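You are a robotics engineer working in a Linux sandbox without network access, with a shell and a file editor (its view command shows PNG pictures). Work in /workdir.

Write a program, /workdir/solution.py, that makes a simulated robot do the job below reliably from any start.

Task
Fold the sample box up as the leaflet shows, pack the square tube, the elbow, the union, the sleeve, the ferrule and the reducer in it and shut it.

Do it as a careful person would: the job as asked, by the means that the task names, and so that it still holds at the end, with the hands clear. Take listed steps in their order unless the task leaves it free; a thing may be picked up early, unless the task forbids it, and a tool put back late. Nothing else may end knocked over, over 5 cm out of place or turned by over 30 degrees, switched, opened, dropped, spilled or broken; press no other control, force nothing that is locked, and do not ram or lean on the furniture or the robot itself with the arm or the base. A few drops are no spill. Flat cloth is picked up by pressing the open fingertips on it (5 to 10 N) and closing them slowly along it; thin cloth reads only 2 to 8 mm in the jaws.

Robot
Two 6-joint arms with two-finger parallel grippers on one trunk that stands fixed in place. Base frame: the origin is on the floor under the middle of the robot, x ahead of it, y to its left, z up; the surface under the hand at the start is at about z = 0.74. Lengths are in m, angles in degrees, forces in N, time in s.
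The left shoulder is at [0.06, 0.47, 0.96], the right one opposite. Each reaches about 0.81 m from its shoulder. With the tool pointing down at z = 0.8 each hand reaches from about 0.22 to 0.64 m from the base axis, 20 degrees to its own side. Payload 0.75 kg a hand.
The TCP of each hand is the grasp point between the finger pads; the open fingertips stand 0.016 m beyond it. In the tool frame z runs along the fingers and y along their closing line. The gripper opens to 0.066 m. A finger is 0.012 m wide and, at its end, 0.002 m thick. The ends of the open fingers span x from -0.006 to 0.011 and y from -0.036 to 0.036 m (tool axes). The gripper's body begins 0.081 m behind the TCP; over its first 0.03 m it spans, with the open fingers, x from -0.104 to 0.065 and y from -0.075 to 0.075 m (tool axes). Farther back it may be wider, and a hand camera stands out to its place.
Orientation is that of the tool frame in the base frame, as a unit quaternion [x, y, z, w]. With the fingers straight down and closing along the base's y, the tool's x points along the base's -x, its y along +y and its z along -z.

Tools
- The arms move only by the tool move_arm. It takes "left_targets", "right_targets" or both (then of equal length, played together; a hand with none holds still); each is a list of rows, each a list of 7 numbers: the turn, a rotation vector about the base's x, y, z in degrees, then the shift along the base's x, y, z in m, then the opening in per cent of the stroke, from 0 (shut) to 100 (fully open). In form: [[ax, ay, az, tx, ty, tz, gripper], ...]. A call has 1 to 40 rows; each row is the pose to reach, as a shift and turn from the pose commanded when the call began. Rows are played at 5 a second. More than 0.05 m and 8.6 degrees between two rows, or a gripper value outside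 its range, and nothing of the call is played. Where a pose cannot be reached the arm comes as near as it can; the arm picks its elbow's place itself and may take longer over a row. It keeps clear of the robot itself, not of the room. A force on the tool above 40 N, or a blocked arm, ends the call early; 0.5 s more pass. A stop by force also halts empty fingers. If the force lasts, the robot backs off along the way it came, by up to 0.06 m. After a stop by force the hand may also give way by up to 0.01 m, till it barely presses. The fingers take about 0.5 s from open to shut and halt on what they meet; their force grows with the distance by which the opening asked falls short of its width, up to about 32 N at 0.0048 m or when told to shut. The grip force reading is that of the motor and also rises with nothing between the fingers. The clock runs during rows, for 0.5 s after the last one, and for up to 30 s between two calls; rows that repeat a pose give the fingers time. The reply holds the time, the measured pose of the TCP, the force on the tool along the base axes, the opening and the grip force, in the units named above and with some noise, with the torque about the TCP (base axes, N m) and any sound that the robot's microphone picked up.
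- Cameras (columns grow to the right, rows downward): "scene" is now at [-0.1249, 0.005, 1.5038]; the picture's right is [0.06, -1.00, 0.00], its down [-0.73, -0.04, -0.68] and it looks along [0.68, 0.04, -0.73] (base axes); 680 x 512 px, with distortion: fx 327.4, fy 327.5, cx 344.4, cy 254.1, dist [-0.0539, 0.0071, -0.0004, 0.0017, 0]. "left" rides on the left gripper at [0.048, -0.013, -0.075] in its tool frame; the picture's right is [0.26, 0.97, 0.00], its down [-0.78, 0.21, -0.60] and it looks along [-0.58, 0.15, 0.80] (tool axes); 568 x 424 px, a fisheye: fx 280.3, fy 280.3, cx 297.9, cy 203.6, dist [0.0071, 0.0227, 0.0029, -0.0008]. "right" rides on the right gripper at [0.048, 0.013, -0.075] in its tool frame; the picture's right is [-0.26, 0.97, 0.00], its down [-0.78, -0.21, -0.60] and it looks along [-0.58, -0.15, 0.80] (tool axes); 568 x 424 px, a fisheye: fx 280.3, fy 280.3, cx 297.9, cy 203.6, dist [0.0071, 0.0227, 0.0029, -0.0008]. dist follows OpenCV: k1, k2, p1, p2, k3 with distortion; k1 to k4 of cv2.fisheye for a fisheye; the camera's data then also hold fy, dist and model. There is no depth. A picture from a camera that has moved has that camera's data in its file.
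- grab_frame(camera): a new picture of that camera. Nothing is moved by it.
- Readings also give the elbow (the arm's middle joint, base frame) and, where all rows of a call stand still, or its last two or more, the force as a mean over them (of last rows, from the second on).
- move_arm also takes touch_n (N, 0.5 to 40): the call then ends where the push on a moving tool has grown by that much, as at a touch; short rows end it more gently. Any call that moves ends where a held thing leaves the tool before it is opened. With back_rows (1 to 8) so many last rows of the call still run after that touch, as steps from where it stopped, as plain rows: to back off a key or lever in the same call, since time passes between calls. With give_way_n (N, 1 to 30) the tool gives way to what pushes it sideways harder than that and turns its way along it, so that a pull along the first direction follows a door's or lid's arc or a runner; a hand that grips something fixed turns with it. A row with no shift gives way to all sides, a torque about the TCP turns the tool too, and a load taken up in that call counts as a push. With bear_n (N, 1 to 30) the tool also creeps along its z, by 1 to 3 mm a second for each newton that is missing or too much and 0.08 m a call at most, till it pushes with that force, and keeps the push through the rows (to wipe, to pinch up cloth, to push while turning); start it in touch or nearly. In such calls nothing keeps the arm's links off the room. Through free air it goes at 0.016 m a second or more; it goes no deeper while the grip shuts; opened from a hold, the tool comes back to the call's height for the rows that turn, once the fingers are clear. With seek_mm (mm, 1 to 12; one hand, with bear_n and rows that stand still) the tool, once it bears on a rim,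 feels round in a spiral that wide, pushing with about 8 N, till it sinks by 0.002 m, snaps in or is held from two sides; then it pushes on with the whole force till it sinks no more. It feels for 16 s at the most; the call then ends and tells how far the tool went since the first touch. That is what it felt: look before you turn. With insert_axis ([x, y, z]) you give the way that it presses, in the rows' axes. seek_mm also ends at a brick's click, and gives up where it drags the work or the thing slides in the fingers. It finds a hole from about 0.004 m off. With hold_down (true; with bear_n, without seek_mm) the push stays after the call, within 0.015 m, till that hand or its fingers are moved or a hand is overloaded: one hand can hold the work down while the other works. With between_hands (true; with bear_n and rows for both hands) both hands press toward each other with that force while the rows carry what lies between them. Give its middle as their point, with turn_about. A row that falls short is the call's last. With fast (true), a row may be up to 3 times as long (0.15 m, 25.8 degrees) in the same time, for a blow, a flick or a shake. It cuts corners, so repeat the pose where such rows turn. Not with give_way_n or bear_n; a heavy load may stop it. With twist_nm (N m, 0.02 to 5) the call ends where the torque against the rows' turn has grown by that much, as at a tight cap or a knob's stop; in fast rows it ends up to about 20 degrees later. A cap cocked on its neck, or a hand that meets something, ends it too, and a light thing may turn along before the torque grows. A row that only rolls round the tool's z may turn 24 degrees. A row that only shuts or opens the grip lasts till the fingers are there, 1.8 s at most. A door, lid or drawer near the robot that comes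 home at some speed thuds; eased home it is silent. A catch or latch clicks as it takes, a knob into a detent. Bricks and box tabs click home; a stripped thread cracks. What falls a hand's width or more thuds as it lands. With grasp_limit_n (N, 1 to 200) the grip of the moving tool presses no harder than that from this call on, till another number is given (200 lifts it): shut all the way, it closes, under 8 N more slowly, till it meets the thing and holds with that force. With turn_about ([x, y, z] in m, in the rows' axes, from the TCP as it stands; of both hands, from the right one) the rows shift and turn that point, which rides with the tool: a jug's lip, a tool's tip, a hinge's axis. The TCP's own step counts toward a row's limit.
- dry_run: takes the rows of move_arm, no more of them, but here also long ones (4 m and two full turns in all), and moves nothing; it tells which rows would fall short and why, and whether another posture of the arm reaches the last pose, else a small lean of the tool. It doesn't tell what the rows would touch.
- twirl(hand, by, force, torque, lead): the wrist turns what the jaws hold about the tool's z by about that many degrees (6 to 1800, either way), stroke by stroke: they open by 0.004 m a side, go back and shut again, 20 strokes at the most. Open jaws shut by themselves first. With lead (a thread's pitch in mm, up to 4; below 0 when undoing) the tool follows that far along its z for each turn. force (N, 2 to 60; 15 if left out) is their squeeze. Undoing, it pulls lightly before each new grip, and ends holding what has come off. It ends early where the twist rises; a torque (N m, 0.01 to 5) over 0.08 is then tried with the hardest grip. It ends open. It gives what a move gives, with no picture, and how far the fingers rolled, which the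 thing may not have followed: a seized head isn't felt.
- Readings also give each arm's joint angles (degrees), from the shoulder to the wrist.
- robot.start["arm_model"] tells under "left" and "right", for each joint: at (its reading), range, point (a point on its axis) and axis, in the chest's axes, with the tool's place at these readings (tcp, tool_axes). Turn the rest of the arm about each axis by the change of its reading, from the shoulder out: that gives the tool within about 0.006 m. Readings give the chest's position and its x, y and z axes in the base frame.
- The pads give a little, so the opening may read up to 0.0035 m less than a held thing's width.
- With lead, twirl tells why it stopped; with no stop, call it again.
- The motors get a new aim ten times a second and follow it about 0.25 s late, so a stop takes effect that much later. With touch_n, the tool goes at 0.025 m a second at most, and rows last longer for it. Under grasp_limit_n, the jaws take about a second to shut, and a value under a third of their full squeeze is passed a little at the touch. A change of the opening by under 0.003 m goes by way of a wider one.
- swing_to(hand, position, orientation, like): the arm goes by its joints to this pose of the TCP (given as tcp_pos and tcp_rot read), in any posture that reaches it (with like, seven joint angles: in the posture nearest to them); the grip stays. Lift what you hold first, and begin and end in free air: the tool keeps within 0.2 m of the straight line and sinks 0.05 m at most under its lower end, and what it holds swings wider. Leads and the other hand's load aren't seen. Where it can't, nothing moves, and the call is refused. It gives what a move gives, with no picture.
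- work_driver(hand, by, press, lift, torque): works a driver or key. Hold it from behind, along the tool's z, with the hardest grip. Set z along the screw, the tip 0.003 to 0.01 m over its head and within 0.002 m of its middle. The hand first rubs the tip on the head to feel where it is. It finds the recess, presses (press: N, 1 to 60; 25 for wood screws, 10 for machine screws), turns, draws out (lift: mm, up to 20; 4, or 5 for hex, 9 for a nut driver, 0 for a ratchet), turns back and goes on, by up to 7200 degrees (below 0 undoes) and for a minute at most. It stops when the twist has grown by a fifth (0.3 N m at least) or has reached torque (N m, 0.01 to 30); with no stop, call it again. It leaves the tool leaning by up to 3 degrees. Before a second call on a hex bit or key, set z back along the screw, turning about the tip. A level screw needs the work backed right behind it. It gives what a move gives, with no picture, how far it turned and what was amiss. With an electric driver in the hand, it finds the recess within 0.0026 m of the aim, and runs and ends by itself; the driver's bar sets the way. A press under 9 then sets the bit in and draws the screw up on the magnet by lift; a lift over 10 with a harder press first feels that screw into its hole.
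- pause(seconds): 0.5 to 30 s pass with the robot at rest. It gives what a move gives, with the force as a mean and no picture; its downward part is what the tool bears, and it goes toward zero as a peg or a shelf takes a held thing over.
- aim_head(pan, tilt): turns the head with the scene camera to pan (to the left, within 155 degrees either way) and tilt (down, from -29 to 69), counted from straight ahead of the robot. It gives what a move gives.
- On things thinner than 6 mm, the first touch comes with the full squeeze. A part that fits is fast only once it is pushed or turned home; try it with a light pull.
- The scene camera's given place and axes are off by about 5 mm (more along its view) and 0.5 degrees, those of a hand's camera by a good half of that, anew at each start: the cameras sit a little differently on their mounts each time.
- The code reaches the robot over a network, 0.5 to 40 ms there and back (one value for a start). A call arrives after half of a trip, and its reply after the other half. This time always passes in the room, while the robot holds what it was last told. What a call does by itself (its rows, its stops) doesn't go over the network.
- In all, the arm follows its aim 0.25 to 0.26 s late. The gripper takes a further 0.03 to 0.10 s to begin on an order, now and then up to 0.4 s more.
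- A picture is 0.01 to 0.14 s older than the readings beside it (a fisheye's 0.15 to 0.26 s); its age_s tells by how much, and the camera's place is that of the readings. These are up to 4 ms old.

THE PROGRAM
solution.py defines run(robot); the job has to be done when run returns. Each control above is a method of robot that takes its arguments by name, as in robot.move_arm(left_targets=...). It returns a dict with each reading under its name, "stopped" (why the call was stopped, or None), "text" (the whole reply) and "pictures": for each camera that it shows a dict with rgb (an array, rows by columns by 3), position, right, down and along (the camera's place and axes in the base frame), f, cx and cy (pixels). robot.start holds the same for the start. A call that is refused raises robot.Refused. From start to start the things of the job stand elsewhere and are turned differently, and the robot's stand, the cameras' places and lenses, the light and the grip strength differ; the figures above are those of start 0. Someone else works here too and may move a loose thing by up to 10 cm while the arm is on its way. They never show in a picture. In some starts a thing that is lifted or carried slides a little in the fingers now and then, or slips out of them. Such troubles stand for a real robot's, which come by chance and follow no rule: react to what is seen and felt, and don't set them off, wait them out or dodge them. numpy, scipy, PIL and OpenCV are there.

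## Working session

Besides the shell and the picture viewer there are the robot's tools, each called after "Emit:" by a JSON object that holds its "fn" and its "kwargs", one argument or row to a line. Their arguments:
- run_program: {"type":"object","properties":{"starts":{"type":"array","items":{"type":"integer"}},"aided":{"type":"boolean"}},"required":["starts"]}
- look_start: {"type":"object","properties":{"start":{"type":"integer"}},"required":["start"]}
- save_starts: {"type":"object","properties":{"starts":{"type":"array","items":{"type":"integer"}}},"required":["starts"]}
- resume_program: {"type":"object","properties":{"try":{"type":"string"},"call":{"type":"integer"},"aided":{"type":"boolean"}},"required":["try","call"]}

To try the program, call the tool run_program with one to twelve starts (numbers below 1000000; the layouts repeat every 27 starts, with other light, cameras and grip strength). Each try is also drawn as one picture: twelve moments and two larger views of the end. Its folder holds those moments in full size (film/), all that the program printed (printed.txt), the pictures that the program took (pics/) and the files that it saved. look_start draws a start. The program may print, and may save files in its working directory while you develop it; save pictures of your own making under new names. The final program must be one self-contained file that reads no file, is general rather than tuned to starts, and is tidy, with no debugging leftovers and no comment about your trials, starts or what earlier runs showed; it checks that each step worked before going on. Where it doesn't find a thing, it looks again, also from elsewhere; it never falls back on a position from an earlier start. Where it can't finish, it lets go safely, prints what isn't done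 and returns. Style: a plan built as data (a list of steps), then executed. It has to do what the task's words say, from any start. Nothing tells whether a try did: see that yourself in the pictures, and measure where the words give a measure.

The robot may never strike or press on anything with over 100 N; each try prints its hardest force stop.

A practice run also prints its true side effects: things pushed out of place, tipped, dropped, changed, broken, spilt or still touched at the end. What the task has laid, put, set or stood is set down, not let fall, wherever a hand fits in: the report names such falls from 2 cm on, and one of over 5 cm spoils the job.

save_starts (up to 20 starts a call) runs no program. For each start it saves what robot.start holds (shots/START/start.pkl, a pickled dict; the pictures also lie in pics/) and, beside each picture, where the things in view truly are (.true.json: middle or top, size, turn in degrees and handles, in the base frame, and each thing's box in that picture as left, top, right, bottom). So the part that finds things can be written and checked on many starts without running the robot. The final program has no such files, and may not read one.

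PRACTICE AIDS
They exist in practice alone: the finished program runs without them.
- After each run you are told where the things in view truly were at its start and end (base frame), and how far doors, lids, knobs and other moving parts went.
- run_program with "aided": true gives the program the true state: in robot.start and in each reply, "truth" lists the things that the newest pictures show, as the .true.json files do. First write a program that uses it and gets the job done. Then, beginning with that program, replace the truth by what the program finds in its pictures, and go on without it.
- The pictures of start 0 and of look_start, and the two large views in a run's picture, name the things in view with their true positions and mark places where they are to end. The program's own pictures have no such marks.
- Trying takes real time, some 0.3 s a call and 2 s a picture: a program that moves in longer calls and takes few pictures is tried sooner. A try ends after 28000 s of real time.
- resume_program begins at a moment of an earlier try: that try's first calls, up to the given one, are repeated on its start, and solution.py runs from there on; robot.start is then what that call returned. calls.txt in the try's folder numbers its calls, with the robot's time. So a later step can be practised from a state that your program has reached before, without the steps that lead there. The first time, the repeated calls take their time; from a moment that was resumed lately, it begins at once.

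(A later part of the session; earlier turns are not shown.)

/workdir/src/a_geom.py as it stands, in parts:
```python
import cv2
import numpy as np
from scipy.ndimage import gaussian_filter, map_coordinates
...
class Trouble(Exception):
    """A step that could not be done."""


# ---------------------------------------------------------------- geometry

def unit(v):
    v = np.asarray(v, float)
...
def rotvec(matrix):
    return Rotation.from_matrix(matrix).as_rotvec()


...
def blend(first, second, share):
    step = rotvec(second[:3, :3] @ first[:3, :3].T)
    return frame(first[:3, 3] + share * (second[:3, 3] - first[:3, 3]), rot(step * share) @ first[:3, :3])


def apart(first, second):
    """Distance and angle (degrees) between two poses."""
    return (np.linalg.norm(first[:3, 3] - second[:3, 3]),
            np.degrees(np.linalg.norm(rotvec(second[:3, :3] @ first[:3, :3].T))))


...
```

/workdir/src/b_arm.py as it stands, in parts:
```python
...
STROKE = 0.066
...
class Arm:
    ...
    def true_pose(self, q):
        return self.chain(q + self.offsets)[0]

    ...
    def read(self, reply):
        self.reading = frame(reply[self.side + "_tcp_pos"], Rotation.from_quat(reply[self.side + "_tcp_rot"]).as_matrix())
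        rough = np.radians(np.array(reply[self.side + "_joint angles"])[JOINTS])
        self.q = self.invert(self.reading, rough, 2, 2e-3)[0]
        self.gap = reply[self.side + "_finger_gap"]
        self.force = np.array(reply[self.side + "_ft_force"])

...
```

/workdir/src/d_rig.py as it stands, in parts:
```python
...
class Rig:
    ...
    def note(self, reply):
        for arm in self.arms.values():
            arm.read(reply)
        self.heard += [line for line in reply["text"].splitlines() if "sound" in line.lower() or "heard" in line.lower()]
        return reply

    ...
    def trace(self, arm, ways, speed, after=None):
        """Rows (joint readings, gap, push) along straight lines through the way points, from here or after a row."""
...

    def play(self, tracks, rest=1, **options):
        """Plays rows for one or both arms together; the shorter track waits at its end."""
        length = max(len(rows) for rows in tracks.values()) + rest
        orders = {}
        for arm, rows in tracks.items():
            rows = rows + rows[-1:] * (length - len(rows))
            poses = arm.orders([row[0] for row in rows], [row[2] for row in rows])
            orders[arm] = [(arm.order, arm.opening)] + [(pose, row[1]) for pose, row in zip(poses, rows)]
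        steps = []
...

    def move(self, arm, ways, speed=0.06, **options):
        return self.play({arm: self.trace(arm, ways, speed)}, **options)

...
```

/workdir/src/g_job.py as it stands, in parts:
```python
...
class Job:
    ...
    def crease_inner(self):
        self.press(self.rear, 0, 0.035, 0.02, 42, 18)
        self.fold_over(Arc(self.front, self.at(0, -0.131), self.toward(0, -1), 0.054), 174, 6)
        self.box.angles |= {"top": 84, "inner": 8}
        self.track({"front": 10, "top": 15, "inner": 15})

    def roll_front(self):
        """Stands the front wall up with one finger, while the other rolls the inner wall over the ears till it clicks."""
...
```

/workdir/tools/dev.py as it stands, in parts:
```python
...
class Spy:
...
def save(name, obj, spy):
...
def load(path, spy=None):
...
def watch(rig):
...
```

```bash
cd /workdir && cat src/e_calib.py src/f_track.py tools/dev.py exp/e5.py exp/e2.py tools/build.py tools/lib.py
```

```text
# ---------------------------------------------------------------- calibration

def leaning(yaw, lean, roll=0):
    """Tool axes: fingers down, then leant toward the heading yaw and rolled about themselves (degrees)."""
    return rot(Z * np.radians(yaw)) @ rot(Y * np.radians(180 - lean)) @ rot(Z * np.radians(roll))


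def fit_arms(arms, pictures, pose):
    """Fits the arms' joint offsets, the cameras' mounts and the blank's pose to pictures of the flat blank."""
    mounts = {side: fit_mount(pictures[side], side) for side in arms}

    def unpack(values):
        blank = shifted(pose, np.r_[0, 0, values[24], values[25:27], 0])
        return blank, {side: (values[12 * i:12 * i + 6], mounts[side] @ twist(values[12 * i + 6:12 * i + 12]))
                       for i, side in enumerate(arms)}

    def misfit(values, views):
        blank, models = unpack(values)
        rows = [values / np.array(([0.015, 0.012, 0.012, 0.05, 0.02, 0.08] + [0.005] * 3 + [0.0007] * 3) * 2 + [0.03, 0.02, 0.02])]
        for side, q, seen, root in views:
            expected = inverse(arms[side].chain(q + models[side][0])[0] @ models[side][1]) @ blank
            rows.append(root @ np.r_[rotvec(expected[:3, :3] @ seen[:3, :3].T), expected[:3, 3] - seen[:3, 3]])
        return np.concatenate(rows)

    values = np.zeros(27)
    for spans, rolls, least in (((45, 35, 25, 16, 10, 6, 3, 3), (0, -6, 6), 0.7), ((14, 9, 6, 3, 3), (0,), 0.7), ((6, 3, 2), (0,), 0.75)):
        blank, models = unpack(values)
        views = []
        for side, arm in arms.items():
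            for picture in pictures[side]:
                for roll in rolls:
                    picture.pose = arm.chain(picture.q + models[side][0])[0] @ turn(Z, roll) @ models[side][1]
                    found, information, share = fit_view(picture, Box(blank), spans)
                    if share > least:
                        axes = np.kron(np.eye(2), picture.pose[:3, :3].T)
                        seen = inverse(picture.pose) @ found
                        spread = axes @ np.linalg.inv(information + np.eye(6)) @ axes.T * 9 + np.diag([0.003] * 3 + [0.0008] * 3) ** 2
                        views.append((side, picture.q, seen, np.linalg.cholesky(np.linalg.inv(spread)).T))
                        break
        values = least_squares(misfit, values, args=(views,), x_scale=0.01, loss="soft_l1").x
    blank, models = unpack(values)
    for side, arm in arms.items():
        arm.offsets, arm.mount = models[side]
        arm.goal = arm.pose
    return blank, {side: sum(view[0] == side for view in views) for side in arms}


# ---------------------------------------------------------------- following the box

def fit_box(pictures, box, doubts, spans):
    """Fits the box's place on the table and its creases to pictures, each of which may be a little off.

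    doubts gives for each crease how many degrees it may differ from the angle that the box has now.
    Gives the fitted box and the share of its edges that the pictures confirm.
    """
    creases, guess = list(doubts), box
    box, size = Box(box.pose, box.angles), 6 + len(doubts)
    prior = 1 / np.r_[1e-4, 1e-4, 0.3, 0.05, 0.05, 1e-5, np.radians(list(doubts.values())),
                      np.tile([0.006] * 3 + [0.002] * 3, len(pictures))] ** 2
    errors, share = np.zeros((len(pictures), 6)), 0.0
    for span in spans:
        matches = [match_edges(picture, Box(shifted(box.pose, error), box.angles), span * (1 if picture.fisheye else 0.4) + 1)
                   for picture, error in zip(pictures, errors)]
        for _ in range(3):
            state = np.r_[np.zeros(6), np.radians([box.angles[name] - guess.angles[name] for name in creases]), errors.ravel()]
            information, pull, fits = np.diag(prior), -prior * state, [[False]]
            for index, (picture, match) in enumerate(zip(pictures, matches)):
                if len(match[0]):
                    misfit, slopes = edge_equations(picture, Box(shifted(box.pose, errors[index]), box.angles), match, creases)
                    weight = match[4] / (1 + (misfit / (0.2 * span + 0.3)) ** 2) / (1 + 0.3 * span)
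                    columns = np.r_[:size, size + 6 * index + np.arange(6)]
                    slopes = np.hstack([slopes, slopes[:, :6]])
                    information[np.ix_(columns, columns)] += slopes.T @ (slopes * weight[:, None])
                    pull[columns] += slopes.T @ (weight * misfit)
                    fits.append((np.abs(misfit) < 1.5) & (match[4] > 0))
            step = np.linalg.solve(information, pull)
            box.pose = shifted(box.pose, step[:6] * [0, 0, 1, 1, 1, 0])
            box.angles |= {name: box.angles[name] + np.degrees(change) for name, change in zip(creases, step[6:])}
            errors += step[size:].reshape(-1, 6)
            share = np.concatenate(fits).mean()
    return box, share

# ---- development helpers
import pickle, os, sys, time
from PIL import Image, ImageDraw
np.set_printoptions(precision=1, suppress=True, linewidth=200)
class Spy:
    def __init__(s, robot):
        s.r = robot; s.start = robot.start; s.Refused = robot.Refused; s.n = 0; s.truth = {}; s.log = []; s.pics = []; s.t = 0
    def __getattr__(s, name):
        if name.startswith('__'): raise AttributeError(name)
        def call(**k):
            s.n += 1
            r = getattr(s.r, name)(**k)
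            s.t = r.get('time', s.t)
            for t in r.get('truth', []) or []: s.truth[t['name'].replace('sample box ', '')] = dict(t, call=s.n)
            known = ('stops so far','time','left_','right_','chest','head pan','left joints allow','right joints allow')
            extra = [l for l in r['text'].splitlines() if not l.startswith(known)] if name != 'grab_frame' else []
            if extra or r['stopped']: print(f'  [{s.n} {name} t={s.t}]', str(extra)[:230])
            s.log.append((s.n, name, k, {a: b for a, b in r.items() if a not in ('pictures', 'text')}))
            return r
        return call
    def tr(s):
        b = s.truth.get('sample box', {})
        return f"box {b.get('centre')} {b.get('yaw')} t{b.get('tilt')} " + ' '.join(f"{n}={t['now']:.0f}" for n, t in sorted(s.truth.items()) if 'now' in t and t['call'] >= s.n - 3 and abs(t['now']) > .5)
def save(name, obj, spy):
    rig = obj if isinstance(obj, Rig) else obj.rig
    r = rig.robot; rig.robot = None
    def plain(o, top=False):
        if isinstance(o, np.ndarray): return o
        if isinstance(o, Arm) and not top: return ('__arm__', o.side)
        if isinstance(o, Rig): return ('__obj__', 'Rig', {k: {s: plain(a, True) for s, a in v.items()} if k == 'arms' else plain(v) for k, v in o.__dict__.items()})
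        if type(o).__module__ == Rig.__module__ and not callable(o): return ('__obj__', type(o).__name__, {k: plain(v) for k, v in o.__dict__.items()})
        if isinstance(o, dict): return {k: plain(v) for k, v in o.items()}
        if isinstance(o, list): return [plain(v) for v in o]
        return o
    pickle.dump((plain(obj), spy.n), open(f'{name}.pkl', 'wb')); rig.robot = r
    print(f'== saved {name} after call {spy.n} t={spy.t}')
def load(path, spy=None):
    def back(o):
        if isinstance(o, tuple) and len(o) == 3 and isinstance(o[0], str) and o[0] == '__obj__':
            x = object.__new__(globals()[o[1]]); x.__dict__.update({k: back(v) for k, v in o[2].items()}); return x
        if isinstance(o, dict): return {k: back(v) for k, v in o.items()}
        if isinstance(o, list): return [back(v) for v in o]
        return o
    o, n = pickle.load(open(path, 'rb')); o = back(o)
    (o if isinstance(o, Rig) else o.rig).robot = spy
    for k, v in o.__dict__.items():
        if isinstance(v, tuple) and len(v) == 2 and isinstance(v[0], str) and v[0] == '__arm__': o.__dict__[k] = o.rig.arms[v[1]]
    if spy: spy.n = n
    for a in (o if isinstance(o, Rig) else o.rig).arms.values(): a.__dict__.setdefault('lost',False); a.__dict__.setdefault('aim',a.q)
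    return o
def overlay(pic, box, name, crop=None, scale=2):
    im = Image.fromarray(pic.rgb).resize((pic.rgb.shape[1] * scale, pic.rgb.shape[0] * scale), Image.BICUBIC); d = ImageDraw.Draw(im)
    if box is not None:
        m = match_edges(pic, box, 2); fr = np.array(list(box.frames().values()))[m[0]]
        for u, v in (pic.project(np.einsum('nij,nj->ni', fr[:, :3, :3], m[1]) + fr[:, :3, 3]) + .5) * scale - .5: d.ellipse([u - .7, v - .7, u + .7, v + .7], fill=(0, 255, 255))
    if pic.fisheye: im = im.rotate(180)
    elif box is not None:
        u, v = pic.project(apply(box.pose, [0, .04, .03])) * scale; im = im.crop((u - 150 * scale, v - 112 * scale, u + 150 * scale, v + 112 * scale))
    im.save(name)
def hand_cloud(gap):
    g=lambda x,y,z: np.array(np.meshgrid(*[np.linspace(a,b,max(2,int((b-a)/.015)+1)) for a,b in (x,y,z)])).reshape(3,-1).T
    return np.vstack([finger_points(gap).reshape(-1,3),g((-.033,.033),(-.075,.075),(-.115,-.081)),g((-.104,-.04),(-.022,.022),(-.135,-.085)),g((.03,.065),(-.025,.025),(-.1,-.07)),g((-.03,.03),(-.03,.03),(-.24,-.12))])
def watch(rig):
    from scipy.spatial import cKDTree
    play=Rig.play
    def checked(self,tracks,rest=1,**k):
        for a,rows in tracks.items():
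            o=[b for b in self.arms.values() if b is not a][0]; w=[]
            q=np.degrees([r[0]+a.offsets for r in rows]); tree=cKDTree(apply(o.goal,hand_cloud(o.opening)))
            P=[apply(a.true_pose(r[0]),hand_cloud(r[1])) for r in rows]
            if np.abs(q[:,4]).min()<10 or q[:,4].min()<0: w.append(f'q5 {q[:,4].min():.0f}..{q[:,4].max():.0f} q4 {q[:,3].min():.0f}..{q[:,3].max():.0f}')
            if o not in tracks:
                d=min(tree.query(p)[0].min() for p in P)
                if d<.018: w.append(f'hands {d:.3f}')
            P=np.vstack(P); d=np.hypot(np.maximum(P[:,0]-.17,0),np.maximum(P[:,2]-.83,0)).min()
            if d<.017: w.append(f'plate {d:.3f}')
            if w: print('   !',self.robot.n+1,a.side,w,[f.name for f in __import__('traceback').extract_stack()[-4:-1]])
        return play(self,tracks,rest,**k)
    Rig.play=checked
def short(n): return n.replace('right ','R').replace('left ','L').replace(' wall','').replace('wall ','').replace('lid ','').replace('front ear','fe').replace('back ear','be')
def mine(n): return short({'+':'right ','-':'left '}.get(n[-1],'')+n.rstrip('+-'))
def report(job,tag):
    spy=job.rig.robot; b=spy.truth.get('sample box',{}); T=job.box.pose
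    tr={short(n):t['now'] for n,t in spy.truth.items() if 'now' in t and t['call']>=spy.n-2}
    s=' '.join(f"{mine(n)} {a:.0f}/{tr[mine(n)]:.0f}" if mine(n) in tr else f"{mine(n)} {a:.0f}" for n,a in job.box.angles.items() if abs(a)>3 or abs(tr.get(mine(n),0))>3)
    print(f"{spy.n} {tag}: box {T[0,3]*1000:.0f} {T[1,3]*1000:.0f} {bearing(T[:3,0]):.1f}"+(f" / {b['centre'][0]*1000:.0f} {b['centre'][1]*1000:.0f} {b['yaw']:.0f} t{b['tilt']}" if b else '')+' | '+s)
def probe(job,tag,cams=('scene','left','right')):
    for c in cams: job.rig.look(c)
    spy=job.rig.robot; b=spy.truth.get('sample box',{})
    print(f"{spy.n}  ~{tag}",b.get('centre'),b.get('yaw'),f"t{b.get('tilt')}",' '.join(f"{short(n)} {t['now']:.0f}" for n,t in spy.truth.items() if 'now' in t and t['call']>=spy.n-2 and abs(t['now'])>3),*[f"{a.side[0]} d{((a.pose-a.goal)[:3,3]*1000).round().astype(int).tolist()} F{a.force.round().astype(int).tolist()} g{a.gap*1000:.0f}" for a in job.rig.arms.values()])
Job.probe=probe
_track=Job.track
VIEWS=[]
def track(job,doubts=(),cameras=('scene','left','right'),spans=(24,16,10,6,3,2)):
    spy=job.rig.robot; pics=[job.rig.look(c) for c in cameras]; guess=Box(job.box.pose,job.box.angles)
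    tr={short(n):t['now'] for n,t in spy.truth.items() if 'now' in t and t['call']>spy.n-len(cameras)}
    job.box.angles|={n:tr[mine(n)] for n in job.box.angles if mine(n) in tr}
    job.box,r=fit_box(pics,job.box,dict.fromkeys(NAMES[1:],2.0)|dict(doubts),spans)
    VIEWS.append(dict(n=spy.n,pics=[dict(png=cv2.imencode('.png',np.ascontiguousarray(p.rgb))[1].tobytes(),pose=p.pose,focal=p.focal,centre=p.centre,dist=p.dist,fisheye=p.fisheye) for p in pics],guess=(guess.pose,guess.angles),fit=(job.box.pose,dict(job.box.angles)),truth={n:tr[mine(n)] for n in job.box.angles if mine(n) in tr},doubts=dict(doubts),hands=[(a.pose,a.gap) for a in job.rig.arms.values()]))
    pickle.dump(VIEWS.pop(),open(f'view{spy.n:03d}.pkl','wb')); report(job,f'track {r:.2f}'); return r
Job.track=track

def joints(job,a):
    g=a.solve(a.goal,a.q)[0]; c=a.invert(a.order,a.q)[0]
    print('     q',np.degrees(a.q).round().astype(int).tolist(),'q-goal',np.degrees(a.q-g).round(1).tolist(),'q-cmd',np.degrees(a.q-c).round(1).tolist(),'way',a.way.astype(int).tolist())
def run(robot):
    spy=Spy(robot); job=load('/workdir/runs/027_start12/b.pkl',spy); watch(job.rig)
    job.slide(.405,.02)
    job.fold_ear(1,-1); job.fold_ear(-1,-1); save('c',job,spy)
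    job.fold_ear(1,1); job.fold_ear(-1,1); save('d',job,spy)
def run(robot):
    spy=Spy(robot); rig=Rig(spy); A=rig.arms; t0=time.process_time()
    for a in A.values():
        rig.swing(a,rig.posture(a,frame((0.33,0.33*a.sign,1.0),leaning(0,0))))
    rig.note(spy.aim_head(pan=0,tilt=55))
    sc=rig.look('scene'); T=find_blank(sc)
    pics={s:[] for s in A}; LOG=[]
    for x,y,z,yaw,lean,roll in [(0.30,0.19,0.93,0,0,0),(0.30,0.15,0.86,-45,5,0),(0.42,0.2,0.88,-90,10,0),(0.45,0.15,0.85,-70,25,30),(0.32,0.14,0.85,0,20,40),(0.27,0.2,0.85,-45,5,-10),(0.37,0.22,0.83,-70,20,0)]:
        rig.play({a:rig.glide(a,rig.posture(a,frame((x,y*a.sign+T[1,3]*.5,z),leaning(yaw*a.sign,lean,roll*a.sign)))) for a in A.values()},rest=2)
        for s,a in A.items():
            pics[s].append(rig.look(s)); e=a.q-a.invert(a.order,a.q)[0]
            print(s[0],'way',a.way,'q-cmd',np.degrees(e).round(2).tolist(),'tip',(a.pose-a.goal)[:3,3]*1000)
    T,n=fit_arms(A,pics,T); print(n,T[:3,3]*1000,bearing(T[:3,0]),spy.tr(),time.process_time()-t0)
    for s,a in A.items(): print(s,np.degrees(a.offsets),(a.mount-MOUNTS[s])[:3,3]*1000)
    F,_,sh=fit_view(sc,Box(T),(6,4,3,2,2)); rig.scene_error=T@inverse(F); print(sh)
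    rig.blank=T; save('cal',rig,spy)
    L,R=A['left'],A['right']
    p=apply(T,[0.0,-0.23,0]); p[2]=TABLE
    pin=hand_at(p,leaning(-60,10,0))
    rig.play({L:rig.glide(L,rig.posture(L,frame(Z*.04)@pin),0)})
    for z in (10,6,4,2,0,-2,-4,-6,-8,-10,-6,-2,2,6):
        rig.move(L,[Way(frame(Z*z*.001)@pin)],speed=.02); print('z',z,(L.pose-pin)[:3,3]*1000,L.force,np.degrees(L.q-L.invert(L.order,L.q)[0]).round(2).tolist())
    pickle.dump(spy.log,open('log.pkl','wb'))
import glob,sys
s=''.join(open(f).read() for f in sorted(glob.glob('/workdir/src/[a-y]_*.py')))
if len(sys.argv)>1:
    s+=open('/workdir/tools/dev.py').read()+open(sys.argv[1]).read()
else: s+=open('/workdir/src/z_run.py').read()
open('/workdir/solution.py','w').write(s); compile(s,'solution.py','exec')
import glob,pickle,json,os,sys
from PIL import Image,ImageDraw
for f in sorted(glob.glob('/workdir/src/[a-y]_*.py')): exec(compile(open(f).read(),f,'exec'))
np.set_printoptions(precision=4,suppress=True,linewidth=200)
def loadpic(png):
    d=json.load(open(png[:-4]+'.json')); d['rgb']=np.array(Image.open(png).convert('RGB')); return Picture(d)
def truth(s):
    seen={}
    for c in ['scene','left','right']:
        for t in json.load(open(f'/workdir/shots/{s}/pics/000_{c}.true.json'))['things']: seen.setdefault(t['name'],t)
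    return seen
```

```bash
cd /workdir && cat > exp/e5.py <<'EOF'
def run(robot):
    spy=Spy(robot); job=load('/workdir/runs/029_start12/d.pkl',spy); watch(job.rig)
    job.crease_inner(); save('e',job,spy)
    job.roll_front(); save('f',job,spy)
EOF
python3 tools/build.py exp/e5.py; ls runs runs/029_start12; ls start0/pics; cat start0/pics/000_scene.true.json 2>/dev/null | head -c 1500
```

```text
runs:
003_start7
004_start7
005_start24
005_start7
006_start7
007_start0
008_start12
009_start12
010_start12
011_start12
012_start12
013_start12
014_start12
015_start12
016_start12
017_start12
018_start12
018_start33
018_start68
019_start12
020_start12
021_start12
022_start12
023_start12
024_start12
025_start12
026_start12
027_start12
028_start12
029_start12

runs/029_start12:
c.pkl
calls.txt
d.pkl
film
film.png
pics
printed.txt
solution.py
view099.pkl
view113.pkl
view126.pkl
view139.pkl
view152.pkl
000_left.json
000_left.png
000_right.json
000_right.png
000_scene.json
000_scene.png
```

Emit:
{"fn": "resume_program", "kwargs": {
  "try": "runs/029_start12",
  "call": 152,
  "aided": true
}}

```text
start 12: the program ran to its end; ended at 289 s after 60 calls; force stops 0; side effects: none; picture: runs/030_start12/film.png
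truly, at the start (base frame, m): sample box middle [0.409, 0.037, 0.741], turned -180.0 degrees; square tube middle [0.642, 0.426, 0.75], turned 44.0 degrees; sample box inside top [0.409, 0.036, 0.742], turned -180.0 degrees; elbow middle [0.422, 0.386, 0.752], turned -74.0 degrees; union middle [0.674, 0.343, 0.755], turned -92.0 degrees; sleeve middle [0.631, -0.371, 0.75], turned 3.0 degrees; ferrule middle [0.408, -0.326, 0.751], turned -142.0 degrees; reducer middle [0.309, -0.344, 0.755], turned -159.0 degrees; sample box inner wall middle [0.408, 0.198, 0.741], turned to -0.0 degrees (shut 90.0, open 0.0); sample box wall top middle [0.408, 0.169, 0.741], turned to -0.0 degrees (shut 90.0, open 0.0); sample box front wall middle [0.408, 0.139, 0.741], turned to -0.0 degrees (shut 90.0, open 0.0); sample box right lid wing middle [0.292, -0.167, 0.741], turned to 0.0 degrees (shut 90.0, open 0.0); sample box right front ear middle [0.281, 0.138, 0.741], turned to -0.0 degrees (shut 90.0, open 0.0); sample box right back ear middle [0.282, -0.064, 0.741], turned to 0.0 degrees (shut 90.0, open 0.0); sample box lid middle [0.41, -0.162, 0.741], turned to 0.0 degrees (shut 90.0, open 0.0); sample box back wall middle [0.41, -0.064, 0.741], turned to -0.0 degrees (shut 90.0, open 0.0)
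truly, at the end (base frame, m): sample box middle [0.407, -0.051, 0.741], turned 179.0 degrees; square tube middle [0.642, 0.426, 0.75], turned 44.0 degrees; sample box inside top [0.407, -0.052, 0.742], turned 179.0 degrees; elbow middle [0.422, 0.386, 0.752], turned -74.0 degrees; union middle [0.674, 0.343, 0.755], turned -92.0 degrees; sleeve middle [0.631, -0.371, 0.75], turned 3.0 degrees; ferrule middle [0.408, -0.399, 0.751], turned -135.0 degrees; reducer middle [0.299, -0.364, 0.755], turned -174.0 degrees; sample box front wall middle [0.408, 0.05, 0.75], turned to 19.3 degrees (shut 90.0, open 0.0); sample box right front ear middle [0.334, 0.023, 0.77], turned to 89.3 degrees (shut 90.0, open 0.0); sample box left front ear middle [0.485, 0.025, 0.773], turned to 81.4 degrees (shut 90.0, open 0.0); sample box right side middle [0.303, -0.049, 0.768], turned to 85.5 degrees (shut 90.0, open 0.0); sample box wall top middle [0.408, 0.075, 0.761], turned to 62.9 degrees (shut 90.0, open 0.0); sample box inner wall middle [0.408, 0.078, 0.79], turned to 1.8 degrees (shut 90.0, open 0.0); sample box left side middle [0.513, -0.052, 0.768], turned to 79.3 degrees (shut 90.0, open 0.0); sample box right back ear middle [0.331, -0.122, 0.77], turned to 90.2 degrees (shut 90.0, open 0.0)
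truly, parts that move: sample box inner wall turns from 90 (shut) to 0 (open) degrees: -0 at the start, -0 to 8.6 on the way, 1.8 at the end; sample box wall top turns from 90 (shut) to 0 (open) degrees: -0 at the start, -0.1 to 117.7 on the way, 62.9 at the end; sample box front wall turns from 90 (shut) to 0 (open) degrees: -0 at the start, -0 to 56.4 on the way, 19.3 at the end; sample box right lid wing turns from 90 (shut) to 0 (open) degrees: 0 at the start, 0 to 0.2 on the way, 0.2 at the end; sample box right front ear turns from 90 (shut) to 0 (open) degrees: -0 at the start, -30 to 172 on the way, 89.3 at the end; sample box right back ear turns from 90 (shut) to 0 (open) degrees: 0 at the start, -32 to 172 on the way, 90.2 at the end; sample box lid turns from 90 (shut) to 0 (open) degrees: 0 at the start, -0.1 to 0.1 on the way, 0 at the end; sample box back wall turns from 90 (shut) to 0 (open) degrees: -0 at the start, -0.1 to 2 on the way, -0 at the end
 0, 0] F[1, 0, -2] g28 r d[1, -4, 1] F[0, -2, 5] g21
172 track 0.85: box 405 3 178.8 / 406 1 178 t0 | front 10/10 top 57 inner 10/3 Rside 86/86 Rfe 91/90 Rbe 91/91 Lside 81/81 Lfe 90 Lbe 90/91
== saved e after call 172 t=252.0
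178  ~pulled [0.407, 0.003, 0.744] 178.0 t2 Rbe 91 Lbe 91 Rside 86 Rfe 90 Lfe 79 front 28 top 62 l d[0, 0, 0] F[11, -12, -5] g1 r d[3, -4, 3] F[0, -1, 1] g20
182  ~under [0.407, 0.002, 0.741] 178.0 t0 Rbe 91 Lbe 91 Rside 86 Rfe 90 Lfe 79 front 17 top 62 l d[1, 1, -1] F[-9, 10, 2] g66 r d[2, -4, 3] F[-1, 0, 1] g20
   ! 183 left ['hands 0.011'] ['run', 'roll_front', 'move']
186  ~up [0.406, -0.032, 0.742] 179.0 t1 Rbe 91 Lbe 90 Rside 86 Lside 79 Rfe 90 Lfe 81 front 56 top 62 l d[-2, -6, 1] F[-9, 14, 1] g66 r d[2, -4, 3] F[0, 0, 1] g20
   ! 187 left ['hands 0.017'] ['run', 'roll_front', 'move']
189  ~0.066 [0.405, -0.045, 0.742] 180.0 t1 Rbe 90 Rside 86 Lside 79 Rfe 90 Lfe 81 front 40 top 62 l d[-5, -9, 3] F[10, -9, -6] g66 r d[2, -4, 3] F[-1, 0, 1] g20
192  ~0.046 [0.405, -0.049, 0.742] -180.0 t1 Rbe 90 Rside 86 Lside 79 Rfe 90 Lfe 81 front 35 top 64 l d[-6, -10, 4] F[10, -9, -5] g46 r d[2, -4, 3] F[-1, -1, 1] g20
195  ~0.043 [0.405, -0.055, 0.741] -180.0 t0 Rbe 90 Rside 86 Lside 79 Rfe 90 Lfe 81 front 25 top 65 l d[-7, -8, 0] F[-9, 10, 3] g43 r d[2, -4, 3] F[0, -1, 2] g20
   ! 196 left ['hands 0.013'] ['run', 'roll_front', 'move']
198  ~0.034 [0.405, -0.057, 0.741] -180.0 t0 Rbe 90 Rside 86 Lside 79 Rfe 90 Lfe 81 front 25 top 63 l d[-8, -7, -5] F[-10, 12, 2] g34 r d[2, -4, 2] F[-1, -1, 1] g20
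   ! 199 left ['hands 0.004'] ['run', 'roll_front', 'move']
201  ~0.022 [0.405, -0.057, 0.741] -180.0 t0 Rbe 90 Rside 86 Lside 79 Rfe 90 Lfe 81 front 25 top 63 l d[-5, -3, -6] F[-9, 11, 2] g22 r d[2, -4, 2] F[-1, 0, 1] g20
   ! 202 left ['hands 0.002'] ['run', 'roll_front', 'move']
204  ~0.01 [0.406, -0.05, 0.741] 180.0 t0 Rbe 90 Rside 86 Lside 79 Rfe 90 Lfe 81 front 19 top 63 l d[-2, 2, -3] F[10, -13, -4] g10 r d[2, -4, 2] F[0, 0, 1] g20
   ! 205 left ['hands 0.003'] ['run', 'roll_front', 'move']
207  ~0 [0.407, -0.051, 0.741] 179.0 t0 Rbe 90 Rside 86 Lside 79 Rfe 89 Lfe 81 front 19 top 70 l d[1, 1, 0] F[6, -8, 0] g1 r d[2, -4, 2] F[-1, -1, 0] g20
   ! 208 left ['hands 0.003'] ['run', 'roll_front', 'move']
   ! 209 left ['hands 0.006'] ['run', 'roll_front', 'stand_by']
212 track 0.32: box 408 0 179.9 / 407 -51 179 t0 | front 30/19 top 56/63 inner -5/2 Rside 85/86 Rfe 89/89 Rbe 90/90 Lside 83/79 Lfe 81/81 Lbe 90
== saved f after call 212 t=289.0
```

```bash
cd /workdir && head -c 2500 runs/030_start12/printed.txt; ls runs/030_start12/pics | grep png | tr '\n' ' '; cat tools/mont.py
```

```text
lift 1 6.7 6.9
  [164 move_arm t=241.8] ['stopped in row 21 (left hand): the held thing left the tool; the commanded pose is now the measured one']
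165  ~folded [0.404, 0.007, 0.741] 179.0 t0 Rbe 92 Lbe 91 Rside 86 Rfe 90 Lfe 79 inner 9 top 118 l d[0, 0, 0] F[1, 0, -2] g28 r d[1, -4, 1] F[0, -2, 5] g21
172 track 0.85: box 405 3 178.8 / 406 1 178 t0 | front 10/10 top 57 inner 10/3 Rside 86/86 Rfe 91/90 Rbe 91/91 Lside 81/81 Lfe 90 Lbe 90/91
== saved e after call 172 t=252.0
178  ~pulled [0.407, 0.003, 0.744] 178.0 t2 Rbe 91 Lbe 91 Rside 86 Rfe 90 Lfe 79 front 28 top 62 l d[0, 0, 0] F[11, -12, -5] g1 r d[3, -4, 3] F[0, -1, 1] g20
182  ~under [0.407, 0.002, 0.741] 178.0 t0 Rbe 91 Lbe 91 Rside 86 Rfe 90 Lfe 79 front 17 top 62 l d[1, 1, -1] F[-9, 10, 2] g66 r d[2, -4, 3] F[-1, 0, 1] g20
   ! 183 left ['hands 0.011'] ['run', 'roll_front', 'move']
186  ~up [0.406, -0.032, 0.742] 179.0 t1 Rbe 91 Lbe 90 Rside 86 Lside 79 Rfe 90 Lfe 81 front 56 top 62 l d[-2, -6, 1] F[-9, 14, 1] g66 r d[2, -4, 3] F[0, 0, 1] g20
   ! 187 left ['hands 0.017'] ['run', 'roll_front', 'move']
189  ~0.066 [0.405, -0.045, 0.742] 180.0 t1 Rbe 90 Rside 86 Lside 79 Rfe 90 Lfe 81 front 40 top 62 l d[-5, -9, 3] F[10, -9, -6] g66 r d[2, -4, 3] F[-1, 0, 1] g20
192  ~0.046 [0.405, -0.049, 0.742] -180.0 t1 Rbe 90 Rside 86 Lside 79 Rfe 90 Lfe 81 front 35 top 64 l d[-6, -10, 4] F[10, -9, -5] g46 r d[2, -4, 3] F[-1, -1, 1] g20
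195  ~0.043 [0.405, -0.055, 0.741] -180.0 t0 Rbe 90 Rside 86 Lside 79 Rfe 90 Lfe 81 front 25 top 65 l d[-7, -8, 0] F[-9, 10, 3] g43 r d[2, -4, 3] F[0, -1, 2] g20
   ! 196 left ['hands 0.013'] ['run', 'roll_front', 'move']
198  ~0.034 [0.405, -0.057, 0.741] -180.0 t0 Rbe 90 Rside 86 Lside 79 Rfe 90 Lfe 81 front 25 top 63 l d[-8, -7, -5] F[-10, 12, 2] g34 r d[2, -4, 2] F[-1, -1, 1] g20
   ! 199 left ['hands 0.004'] ['run', 'roll_front', 'move']
201  ~0.022 [0.405, -0.057, 0.741] -180.0 t0 Rbe 90 Rside 86 Lside 79 Rfe 90 Lfe 81 front 25 top 63 l d[-5, -3, -6] F[-9, 11, 2] g22 r d[2, -4, 2] F[-1, 0, 1] g20
   ! 202 left ['hands 0.002'] ['run', 'roll_front', 'move']
204  ~0.01 [0.406, -0.05, 0.741] 180.0 t0 Rbe 90 Rside 86 Lside 79 Rfe 90 Lfe 81 front 19 top 63 l d[-2, 2, -3] F[10, -13, -4] g10 r d[2, -4, 2] F[0, 0, 1] g20
   ! 205 left ['hands 0.003'] ['run', 'roll_front', 'move']
207  ~0 [0.407, -0.051, 0.741] 179.0 t0 Rbe 90 Rside 86 Lside 79 Rfe 89 Lfe 81 front 19 top 70 l d[1, 1, 0] F[6, -8, 0] g1 r d[2, -4, 2] F[-1, -1, 0] g20
   ! 208 left ['hands 0.003'] ['run', 'roll_front', 184_right.png 199_scene.png 204_scene.png 205_left.png 206_right.png 210_scene.png 211_left.png 212_right.png 214_scene.png 215_left.png 216_right.png 218_scene.png 219_left.png 220_right.png 222_scene.png 223_right.png 225_scene.png 226_right.png 228_scene.png 229_right.png 231_scene.png 232_right.png 234_scene.png 235_right.png 237_scene.png 238_right.png 240_scene.png 241_right.png 244_scene.png 245_left.png 246_right.png import sys,glob,os
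from PIL import Image,ImageDraw
def mont(files,out,cols=3,w=568,rot=True):
    ims=[]
    for f in files:
        im=Image.open(f).convert('RGB')
        if rot and ('left' in os.path.basename(f) or 'right' in os.path.basename(f)): im=im.rotate(180)
        im=im.resize((w,int(w*im.height/im.width)),Image.LANCZOS)
        ImageDraw.Draw(im).text((4,4),os.path.basename(f),fill=(255,255,0))
        ims.append(im)
    h=max(i.height for i in ims)
    W=Image.new('RGB',(w*cols,h*((len(ims)+cols-1)//cols)))
    for i,im in enumerate(ims): W.paste(im,((i%cols)*w,(i//cols)*h))
    W.save(out)
if __name__=='__main__':
    mont(sys.argv[4:],sys.argv[1],int(sys.argv[2]),int(sys.argv[3]))
```

View /workdir/runs/030_start12/film.png

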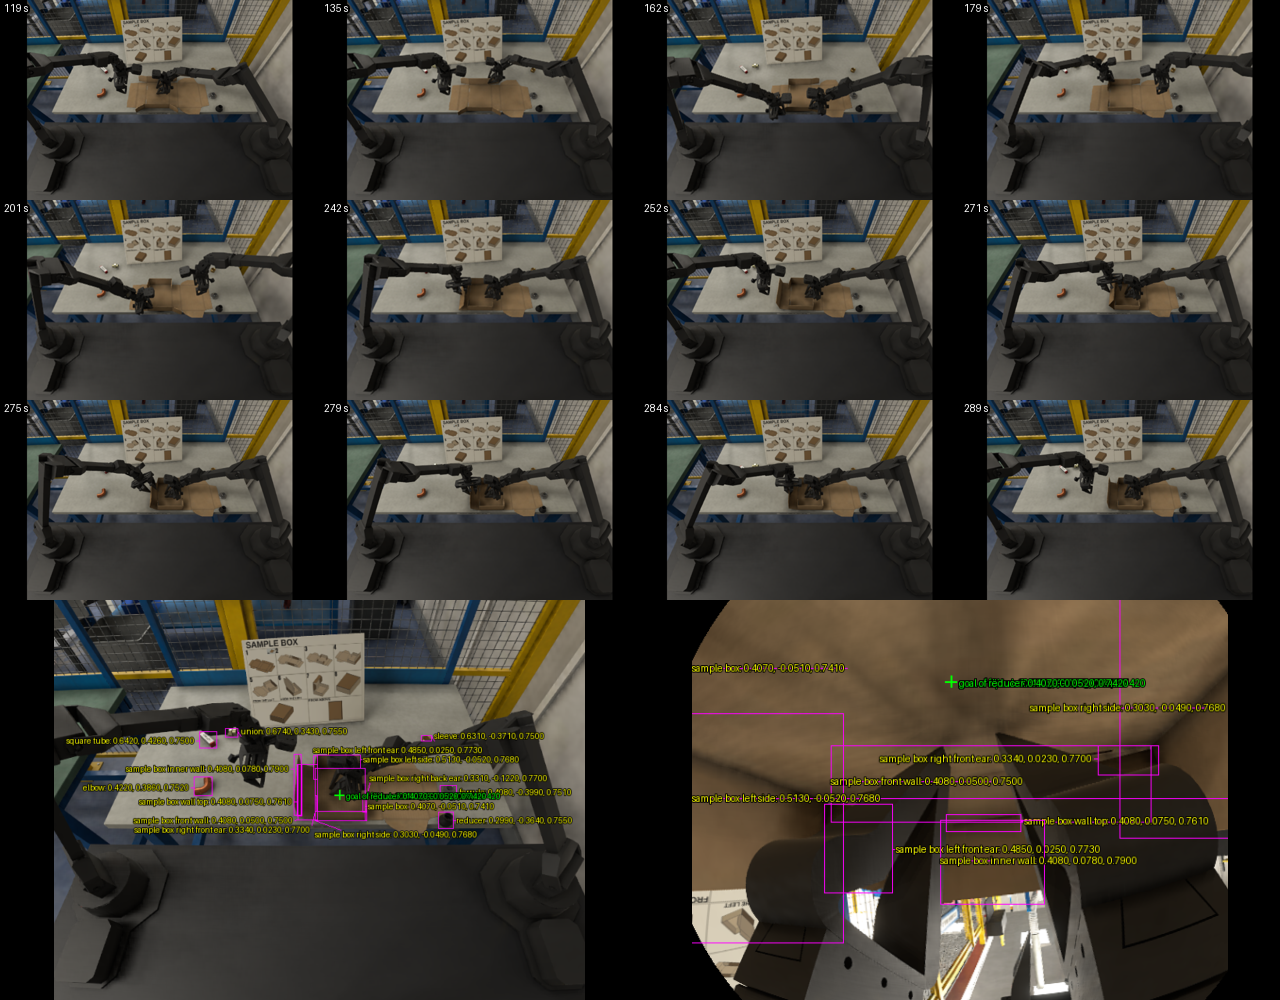

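```bash
cd /workdir && python3 - <<'EOF'
import re
p='src/d_rig.py'; s=open(p).read()
a=s.index('    def play(self'); b=s.index('    def move(self')
new='''    def play(self, tracks, rest=1):
        """Plays rows for one or both arms together; the shorter track waits at its end."""
        length = max(len(rows) for rows in tracks.values()) + rest
        orders = [{arm: (arm.order, arm.opening) for arm in self.arms.values()} for _ in range(length)]
        for arm, rows in tracks.items():
            rows = rows + rows[-1:] * (length - len(rows))
            for order, pose, row in zip(orders, arm.orders([row[0] for row in rows], [row[2] for row in rows]), rows):
                order[arm] = (pose, row[1])
        while orders:
            orders = orders[self.send(orders):]
        for arm, rows in tracks.items():
            arm.goal, arm.push = arm.true_pose(rows[-1][0]), rows[-1][2]

    def send(self, orders):
        """Makes one call of as many orders as fit into it, and tells how many of them are done."""
        steps, last = [], {arm: arm.order for arm in self.arms.values()}
        for index, order in enumerate(orders):
            spans = [apart(last[arm], pose) for arm, (pose, _) in order.items()]
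            count = int(max(max(distance / 0.048, angle / 8.3) for distance, angle in spans)) + 1
            steps += [(index + part // count, {arm: (blend(last[arm], pose, part / count), gap) for arm, (pose, gap) in order.items()})
                      for part in range(1, count + 1)]
            last = {arm: pose for arm, (pose, _) in order.items()}
        steps = steps[:40]
        reply = self.note(self.robot.move_arm(**{arm.side + "_targets": [
            [*np.degrees(rotvec(step[arm][0][:3, :3] @ arm.order[:3, :3].T)).tolist(),
             *(step[arm][0][:3, 3] - arm.order[:3, 3]).tolist(), float(np.clip(step[arm][1] / STROKE, 0, 1) * 100)]
            for _, step in steps] for arm in last}))
        row = re.search(r"row (\\d+)", str(reply["stopped"]))
        done, step = steps[min(int(row[1]), len(steps)) - 1 if row else -1]
        halted = reply["stopped"] or "out of reach" in reply["text"]
        for arm in last:
            arm.order, arm.opening = step[arm]
            if halted:
                arm.order, arm.goal, arm.lost = arm.reading.copy(), arm.goal if row and "left the tool" in reply["stopped"] else arm.pose, True
        if halted and "left the tool" not in str(reply["stopped"]):
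            for arm in last:
                arm.aim, arm.push = arm.q, np.zeros(3)
            raise Halted(str(reply["stopped"] or "a pose was out of reach"))
        return min(done, len(orders) - 1) if halted and len(orders) > 1 else max(done, bool(halted))

'''
s=s[:a]+new+s[b:]
s=s.replace("    def move(self, arm, ways, speed=0.06, **options):\n        return self.play({arm: self.trace(arm, ways, speed)}, **options)","    def move(self, arm, ways, speed=0.06, rest=1):\n        self.play({arm: self.trace(arm, ways, speed)}, rest)")
open(p,'w').write(s)
p='src/a_geom.py'; s=open(p).read()
s=s.replace("import cv2\n","import re\n\nimport cv2\n",1).replace('''    """A step that could not be done."""
''','''    """A step that could not be done."""


class Halted(Trouble):
    """A move that ended early."""
''')
open(p,'w').write(s)
EOF
grep -n "164" runs/030_start12/calls.txt | cut -c1-300
cat > exp/e5.py <<'EOF'
def run(robot):
    spy=Spy(robot); job=load('/workdir/runs/029_start12/d.pkl',spy); watch(job.rig)
    job.crease_inner(); save('e',job,spy)
    job.roll_front(); save('f',job,spy)
EOF
sed -i "s/print(f'  \[{s.n} {name} t={s.t}\]', str(extra)\[:230\])/print(f'  [{s.n} {name} t={s.t}]', str(r['stopped'])[:40], str(extra)[:200])/" tools/dev.py
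python3 tools/build.py exp/e5.py
```

```text
164:164 241.8 s move_arm
```

Emit:
{"fn": "resume_program", "kwargs": {
  "try": "runs/029_start12",
  "call": 152,
  "aided": true
}}

```text
start 12: the program crashed; ended at 279 s after 45 calls; force stops 1, the hardest at 40 N; side effects: sample box is still touched; sample box front is still touched; sample box roll is still touched; sample box inner is still touched; picture: runs/031_start12/film.png
truly, at the start (base frame, m): sample box middle [0.409, 0.037, 0.741], turned -180.0 degrees; square tube middle [0.642, 0.426, 0.75], turned 44.0 degrees; sample box inside top [0.409, 0.036, 0.742], turned -180.0 degrees; elbow middle [0.422, 0.386, 0.752], turned -74.0 degrees; union middle [0.674, 0.343, 0.755], turned -92.0 degrees; sleeve middle [0.631, -0.371, 0.75], turned 3.0 degrees; ferrule middle [0.408, -0.326, 0.751], turned -142.0 degrees; reducer middle [0.309, -0.344, 0.755], turned -159.0 degrees; sample box inner wall middle [0.408, 0.198, 0.741], turned to -0.0 degrees (shut 90.0, open 0.0); sample box wall top middle [0.408, 0.169, 0.741], turned to -0.0 degrees (shut 90.0, open 0.0); sample box front wall middle [0.408, 0.139, 0.741], turned to -0.0 degrees (shut 90.0, open 0.0); sample box right lid wing middle [0.292, -0.167, 0.741], turned to 0.0 degrees (shut 90.0, open 0.0); sample box right front ear middle [0.281, 0.138, 0.741], turned to -0.0 degrees (shut 90.0, open 0.0); sample box right back ear middle [0.282, -0.064, 0.741], turned to 0.0 degrees (shut 90.0, open 0.0); sample box lid middle [0.41, -0.162, 0.741], turned to 0.0 degrees (shut 90.0, open 0.0); sample box back wall middle [0.41, -0.064, 0.741], turned to -0.0 degrees (shut 90.0, open 0.0)
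truly, at the end (base frame, m): sample box middle [0.404, 0.006, 0.741], turned 179.0 degrees; sample box inside top [0.404, 0.005, 0.742], turned 179.0 degrees; elbow middle [0.422, 0.386, 0.752], turned -74.0 degrees; sleeve middle [0.631, -0.371, 0.75], turned 3.0 degrees; ferrule middle [0.405, -0.337, 0.751], turned -128.0 degrees; reducer middle [0.309, -0.344, 0.755], turned -159.0 degrees; sample box wall top middle [0.405, 0.065, 0.794], turned to 72.7 degrees (shut 90.0, open 0.0); sample box inner wall middle [0.404, 0.036, 0.794], turned to 1.6 degrees (shut 90.0, open 0.0); sample box front wall middle [0.405, 0.074, 0.767], turned to 104.0 degrees (shut 90.0, open 0.0); sample box back wall middle [0.402, -0.096, 0.741], turned to 0.1 degrees (shut 90.0, open 0.0); sample box right back ear middle [0.32, -0.064, 0.776], turned to 91.7 degrees (shut 90.0, open 0.0); sample box left back ear middle [0.487, -0.067, 0.776], turned to 91.4 degrees (shut 90.0, open 0.0); sample box right front ear middle [0.306, 0.053, 0.77], turned to 155.0 degrees (shut 90.0, open 0.0); sample box right side middle [0.294, 0.008, 0.766], turned to 70.1 degrees (shut 90.0, open 0.0); sample box left side middle [0.515, 0.004, 0.766], turned to 68.6 degrees (shut 90.0, open 0.0); sample box lid middle [0.401, -0.194, 0.741], turned to -0.2 degrees (shut 90.0, open 0.0)
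truly, parts that move: sample box inner wall turns from 90 (shut) to 0 (open) degrees: -0 at the start, -0 to 13.3 on the way, 1.6 at the end; sample box wall top turns from 90 (shut) to 0 (open) degrees: -0 at the start, -0 to 158 on the way, 72.7 at the end; sample box front wall turns from 90 (shut) to 0 (open) degrees: -0 at the start, -0.1 to 110 on the way, 104 at the end; sample box right lid wing turns from 90 (shut) to 0 (open) degrees: 0 at the start, 0 to 0.2 on the way, 0.2 at the end; sample box right front ear turns from 90 (shut) to 0 (open) degrees: -0 at the start, -0 to 156.7 on the way, 155 at the end; sample box right back ear turns from 90 (shut) to 0 (open) degrees: 0 at the start, 0 to 91.8 on the way, 91.7 at the end; sample box lid turns from 90 (shut) to 0 (open) degrees: 0 at the start, -0.2 to 0 on the way, -0.2 at the end; sample box back wall turns from 90 (shut) to 0 (open) degrees: -0 at the start, -0.1 to 0.2 on the way, 0.1 at the end
d[0, 1, 0] F[-9, 11, 3] g66 r d[-1, -4, 0] F[0, 3, 25] g20
   ! 181 left ['hands 0.013'] ['run', 'roll_front', 'move']
184  ~up [0.403, 0.007, 0.741] 179.0 t0 Rbe 92 Lbe 91 Rside 86 Lside 83 Rfe 113 Lfe 107 front 92 top 70 l d[0, -2, 1] F[-11, 16, 2] g66 r d[0, -4, 1] F[-2, 2, 25] g20
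187  ~0.066 [0.403, 0.007, 0.741] 179.0 t0 Rbe 92 Lbe 91 Rside 81 Lside 81 Rfe 124 front 96 top 69 l d[-2, -6, 2] F[12, -6, -6] g66 r d[0, -4, 1] F[-2, 1, 25] g20
190  ~0.046 [0.403, 0.006, 0.741] 179.0 t0 Rbe 92 Lbe 91 Rside 78 Lside 77 Rfe 133 Lfe 133 front 98 top 64 l d[-2, -10, 9] F[10, -7, -3] g46 r d[0, -4, 1] F[0, 2, 25] g20
193  ~0.043 [0.403, 0.006, 0.741] 179.0 t0 Rbe 92 Lbe 91 Rside 77 Lside 77 Rfe 150 Lfe 150 front 106 top 56 l d[-2, -16, 16] F[-8, 6, 14] g42 r d[0, -4, 1] F[-1, 2, 24] g20
196  ~0.034 [0.403, 0.006, 0.741] 179.0 t0 Rbe 92 Lbe 91 Rside 75 Lside 73 Rfe 157 front 110 top 56 l d[-3, -19, 21] F[-2, -1, 18] g32 r d[0, -4, 1] F[-1, 3, 24] g20
   ! 197 left ['hands 0.005'] ['run', 'roll_front', 'move']
  [197 move_arm t=279.4] stopped in row 6 (left hand): the force  ['stopped in row 6 (left hand): the force on the tool passed its limit at 40 N (the readings are from after the stop) (hand on the other arm); the commanded pose is now the measured one']
Traceback (most recent call last):
  File "solution.py", line 1105, in run
    job.roll_front(); save('f',job,spy)
    ~~~~~~~~~~~~~~^^
  File "solution.py", line 977, in roll_front
    self.rig.move(arm, [Way(pose, gap, -out * inward - Z * down)], 0.04, rest=2)
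    ~~~~~~~~~~~~~^^^^^^^^^^^^^^^^^^^^^^^^^^^^^^^^^^^^^^^^^^^^^^^^^^^^^^^^^^^^^^^
  File "solution.py", line 628, in move
    self.play({arm: self.trace(arm, ways, speed)}, rest)
    ~~~~~~~~~^^^^^^^^^^^^^^^^^^^^^^^^^^^^^^^^^^^^^^^^^^^
  File "solution.py", line 1074, in checked
    return play(self,tracks,rest,**k)
  File "solution.py", line 596, in play
    orders = orders[self.send(orders):]
                    ~~~~~~~~~^^^^^^^^
  File "solution.py", line 624, in send
    raise Halted(str(reply["stopped"] or "a pose was out of reach"))
<run_path>.Halted: stopped in row 6 (left hand): the force on the tool passed its limit at 40 N (the readings are from after the stop) (hand on the other arm); the commanded pose is now the measured one
```

```bash
cd /workdir && head -c 1500 runs/031_start12/printed.txt; ls runs/031_start12/pics | grep png | tr '\n' ' '; python3 tools/mont.py /tmp/m.png 3 520 $(ls runs/031_start12/pics/*right.png | tail -6)
```

```text
lift 1 7.2 7.8
165  ~folded [0.403, 0.007, 0.741] 179.0 t0 Rbe 92 Lbe 91 Rside 86 Rfe 100 Lfe 99 inner 13 top 158 l d[-1, 0, 1] F[3, -3, 9] g24 r d[-1, -4, 0] F[1, 5, 24] g20
170 track 0.86: box 402 9 179.9 / 403 7 179 t0 | top 67 inner 22/3 Rside 86/86 Rfe 91/91 Rbe 91/92 Lside 81/81 Lfe 92/92 Lbe 91/91
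== saved e after call 170 t=250.9
176  ~pulled [0.403, 0.007, 0.741] 179.0 t0 Rbe 92 Lbe 91 Rside 86 Rfe 91 Lfe 92 front 25 top 66 l d[0, 0, -1] F[12, -14, -5] g1 r d[-1, -4, 0] F[0, 2, 24] g20
180  ~under [0.403, 0.007, 0.741] 179.0 t0 Rbe 92 Lbe 91 Rside 86 Rfe 91 Lfe 92 front 16 top 67 l d[0, 1, 0] F[-9, 11, 3] g66 r d[-1, -4, 0] F[0, 3, 25] g20
   ! 181 left ['hands 0.013'] ['run', 'roll_front', 'move']
184  ~up [0.403, 0.007, 0.741] 179.0 t0 Rbe 92 Lbe 91 Rside 86 Lside 83 Rfe 113 Lfe 107 front 92 top 70 l d[0, -2, 1] F[-11, 16, 2] g66 r d[0, -4, 1] F[-2, 2, 25] g20
187  ~0.066 [0.403, 0.007, 0.741] 179.0 t0 Rbe 92 Lbe 91 Rside 81 Lside 81 Rfe 124 front 96 top 69 l d[-2, -6, 2] F[12, -6, -6] g66 r d[0, -4, 1] F[-2, 1, 25] g20
190  ~0.046 [0.403, 0.006, 0.741] 179.0 t0 Rbe 92 Lbe 91 Rside 78 Lside 77 Rfe 133 Lfe 133 front 98 top 64 l d[-2, -10, 9] F[10, -7, -3] g46 r d[0, -4, 1] F[0, 2, 25] g20
193  ~0.043 [0.403, 0.006, 0.741] 179.0 t0 Rbe 92 Lbe 91 Rside 77 Lside 77 Rfe 150 Lfe 150 front 106 top 56 l d[-2, -16, 16] F[-8, 6, 14] g42 r d[0, -4, 1] F[-1, 2, 24] g20
196  ~0.034 [0.403, 0.006, 0.741] 179.0 t0 Rbe 92 Lbe 91 Rside 75 Lside 73 Rfe 157 front 110 top 56 l d[-3, -185_right.png 200_scene.png 203_scene.png 204_left.png 205_right.png 209_scene.png 210_left.png 211_right.png 213_scene.png 214_left.png 215_right.png 217_scene.png 218_left.png 219_right.png 221_scene.png 222_right.png 224_scene.png 225_right.png 227_scene.png 228_right.png 230_scene.png 231_right.png 
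```

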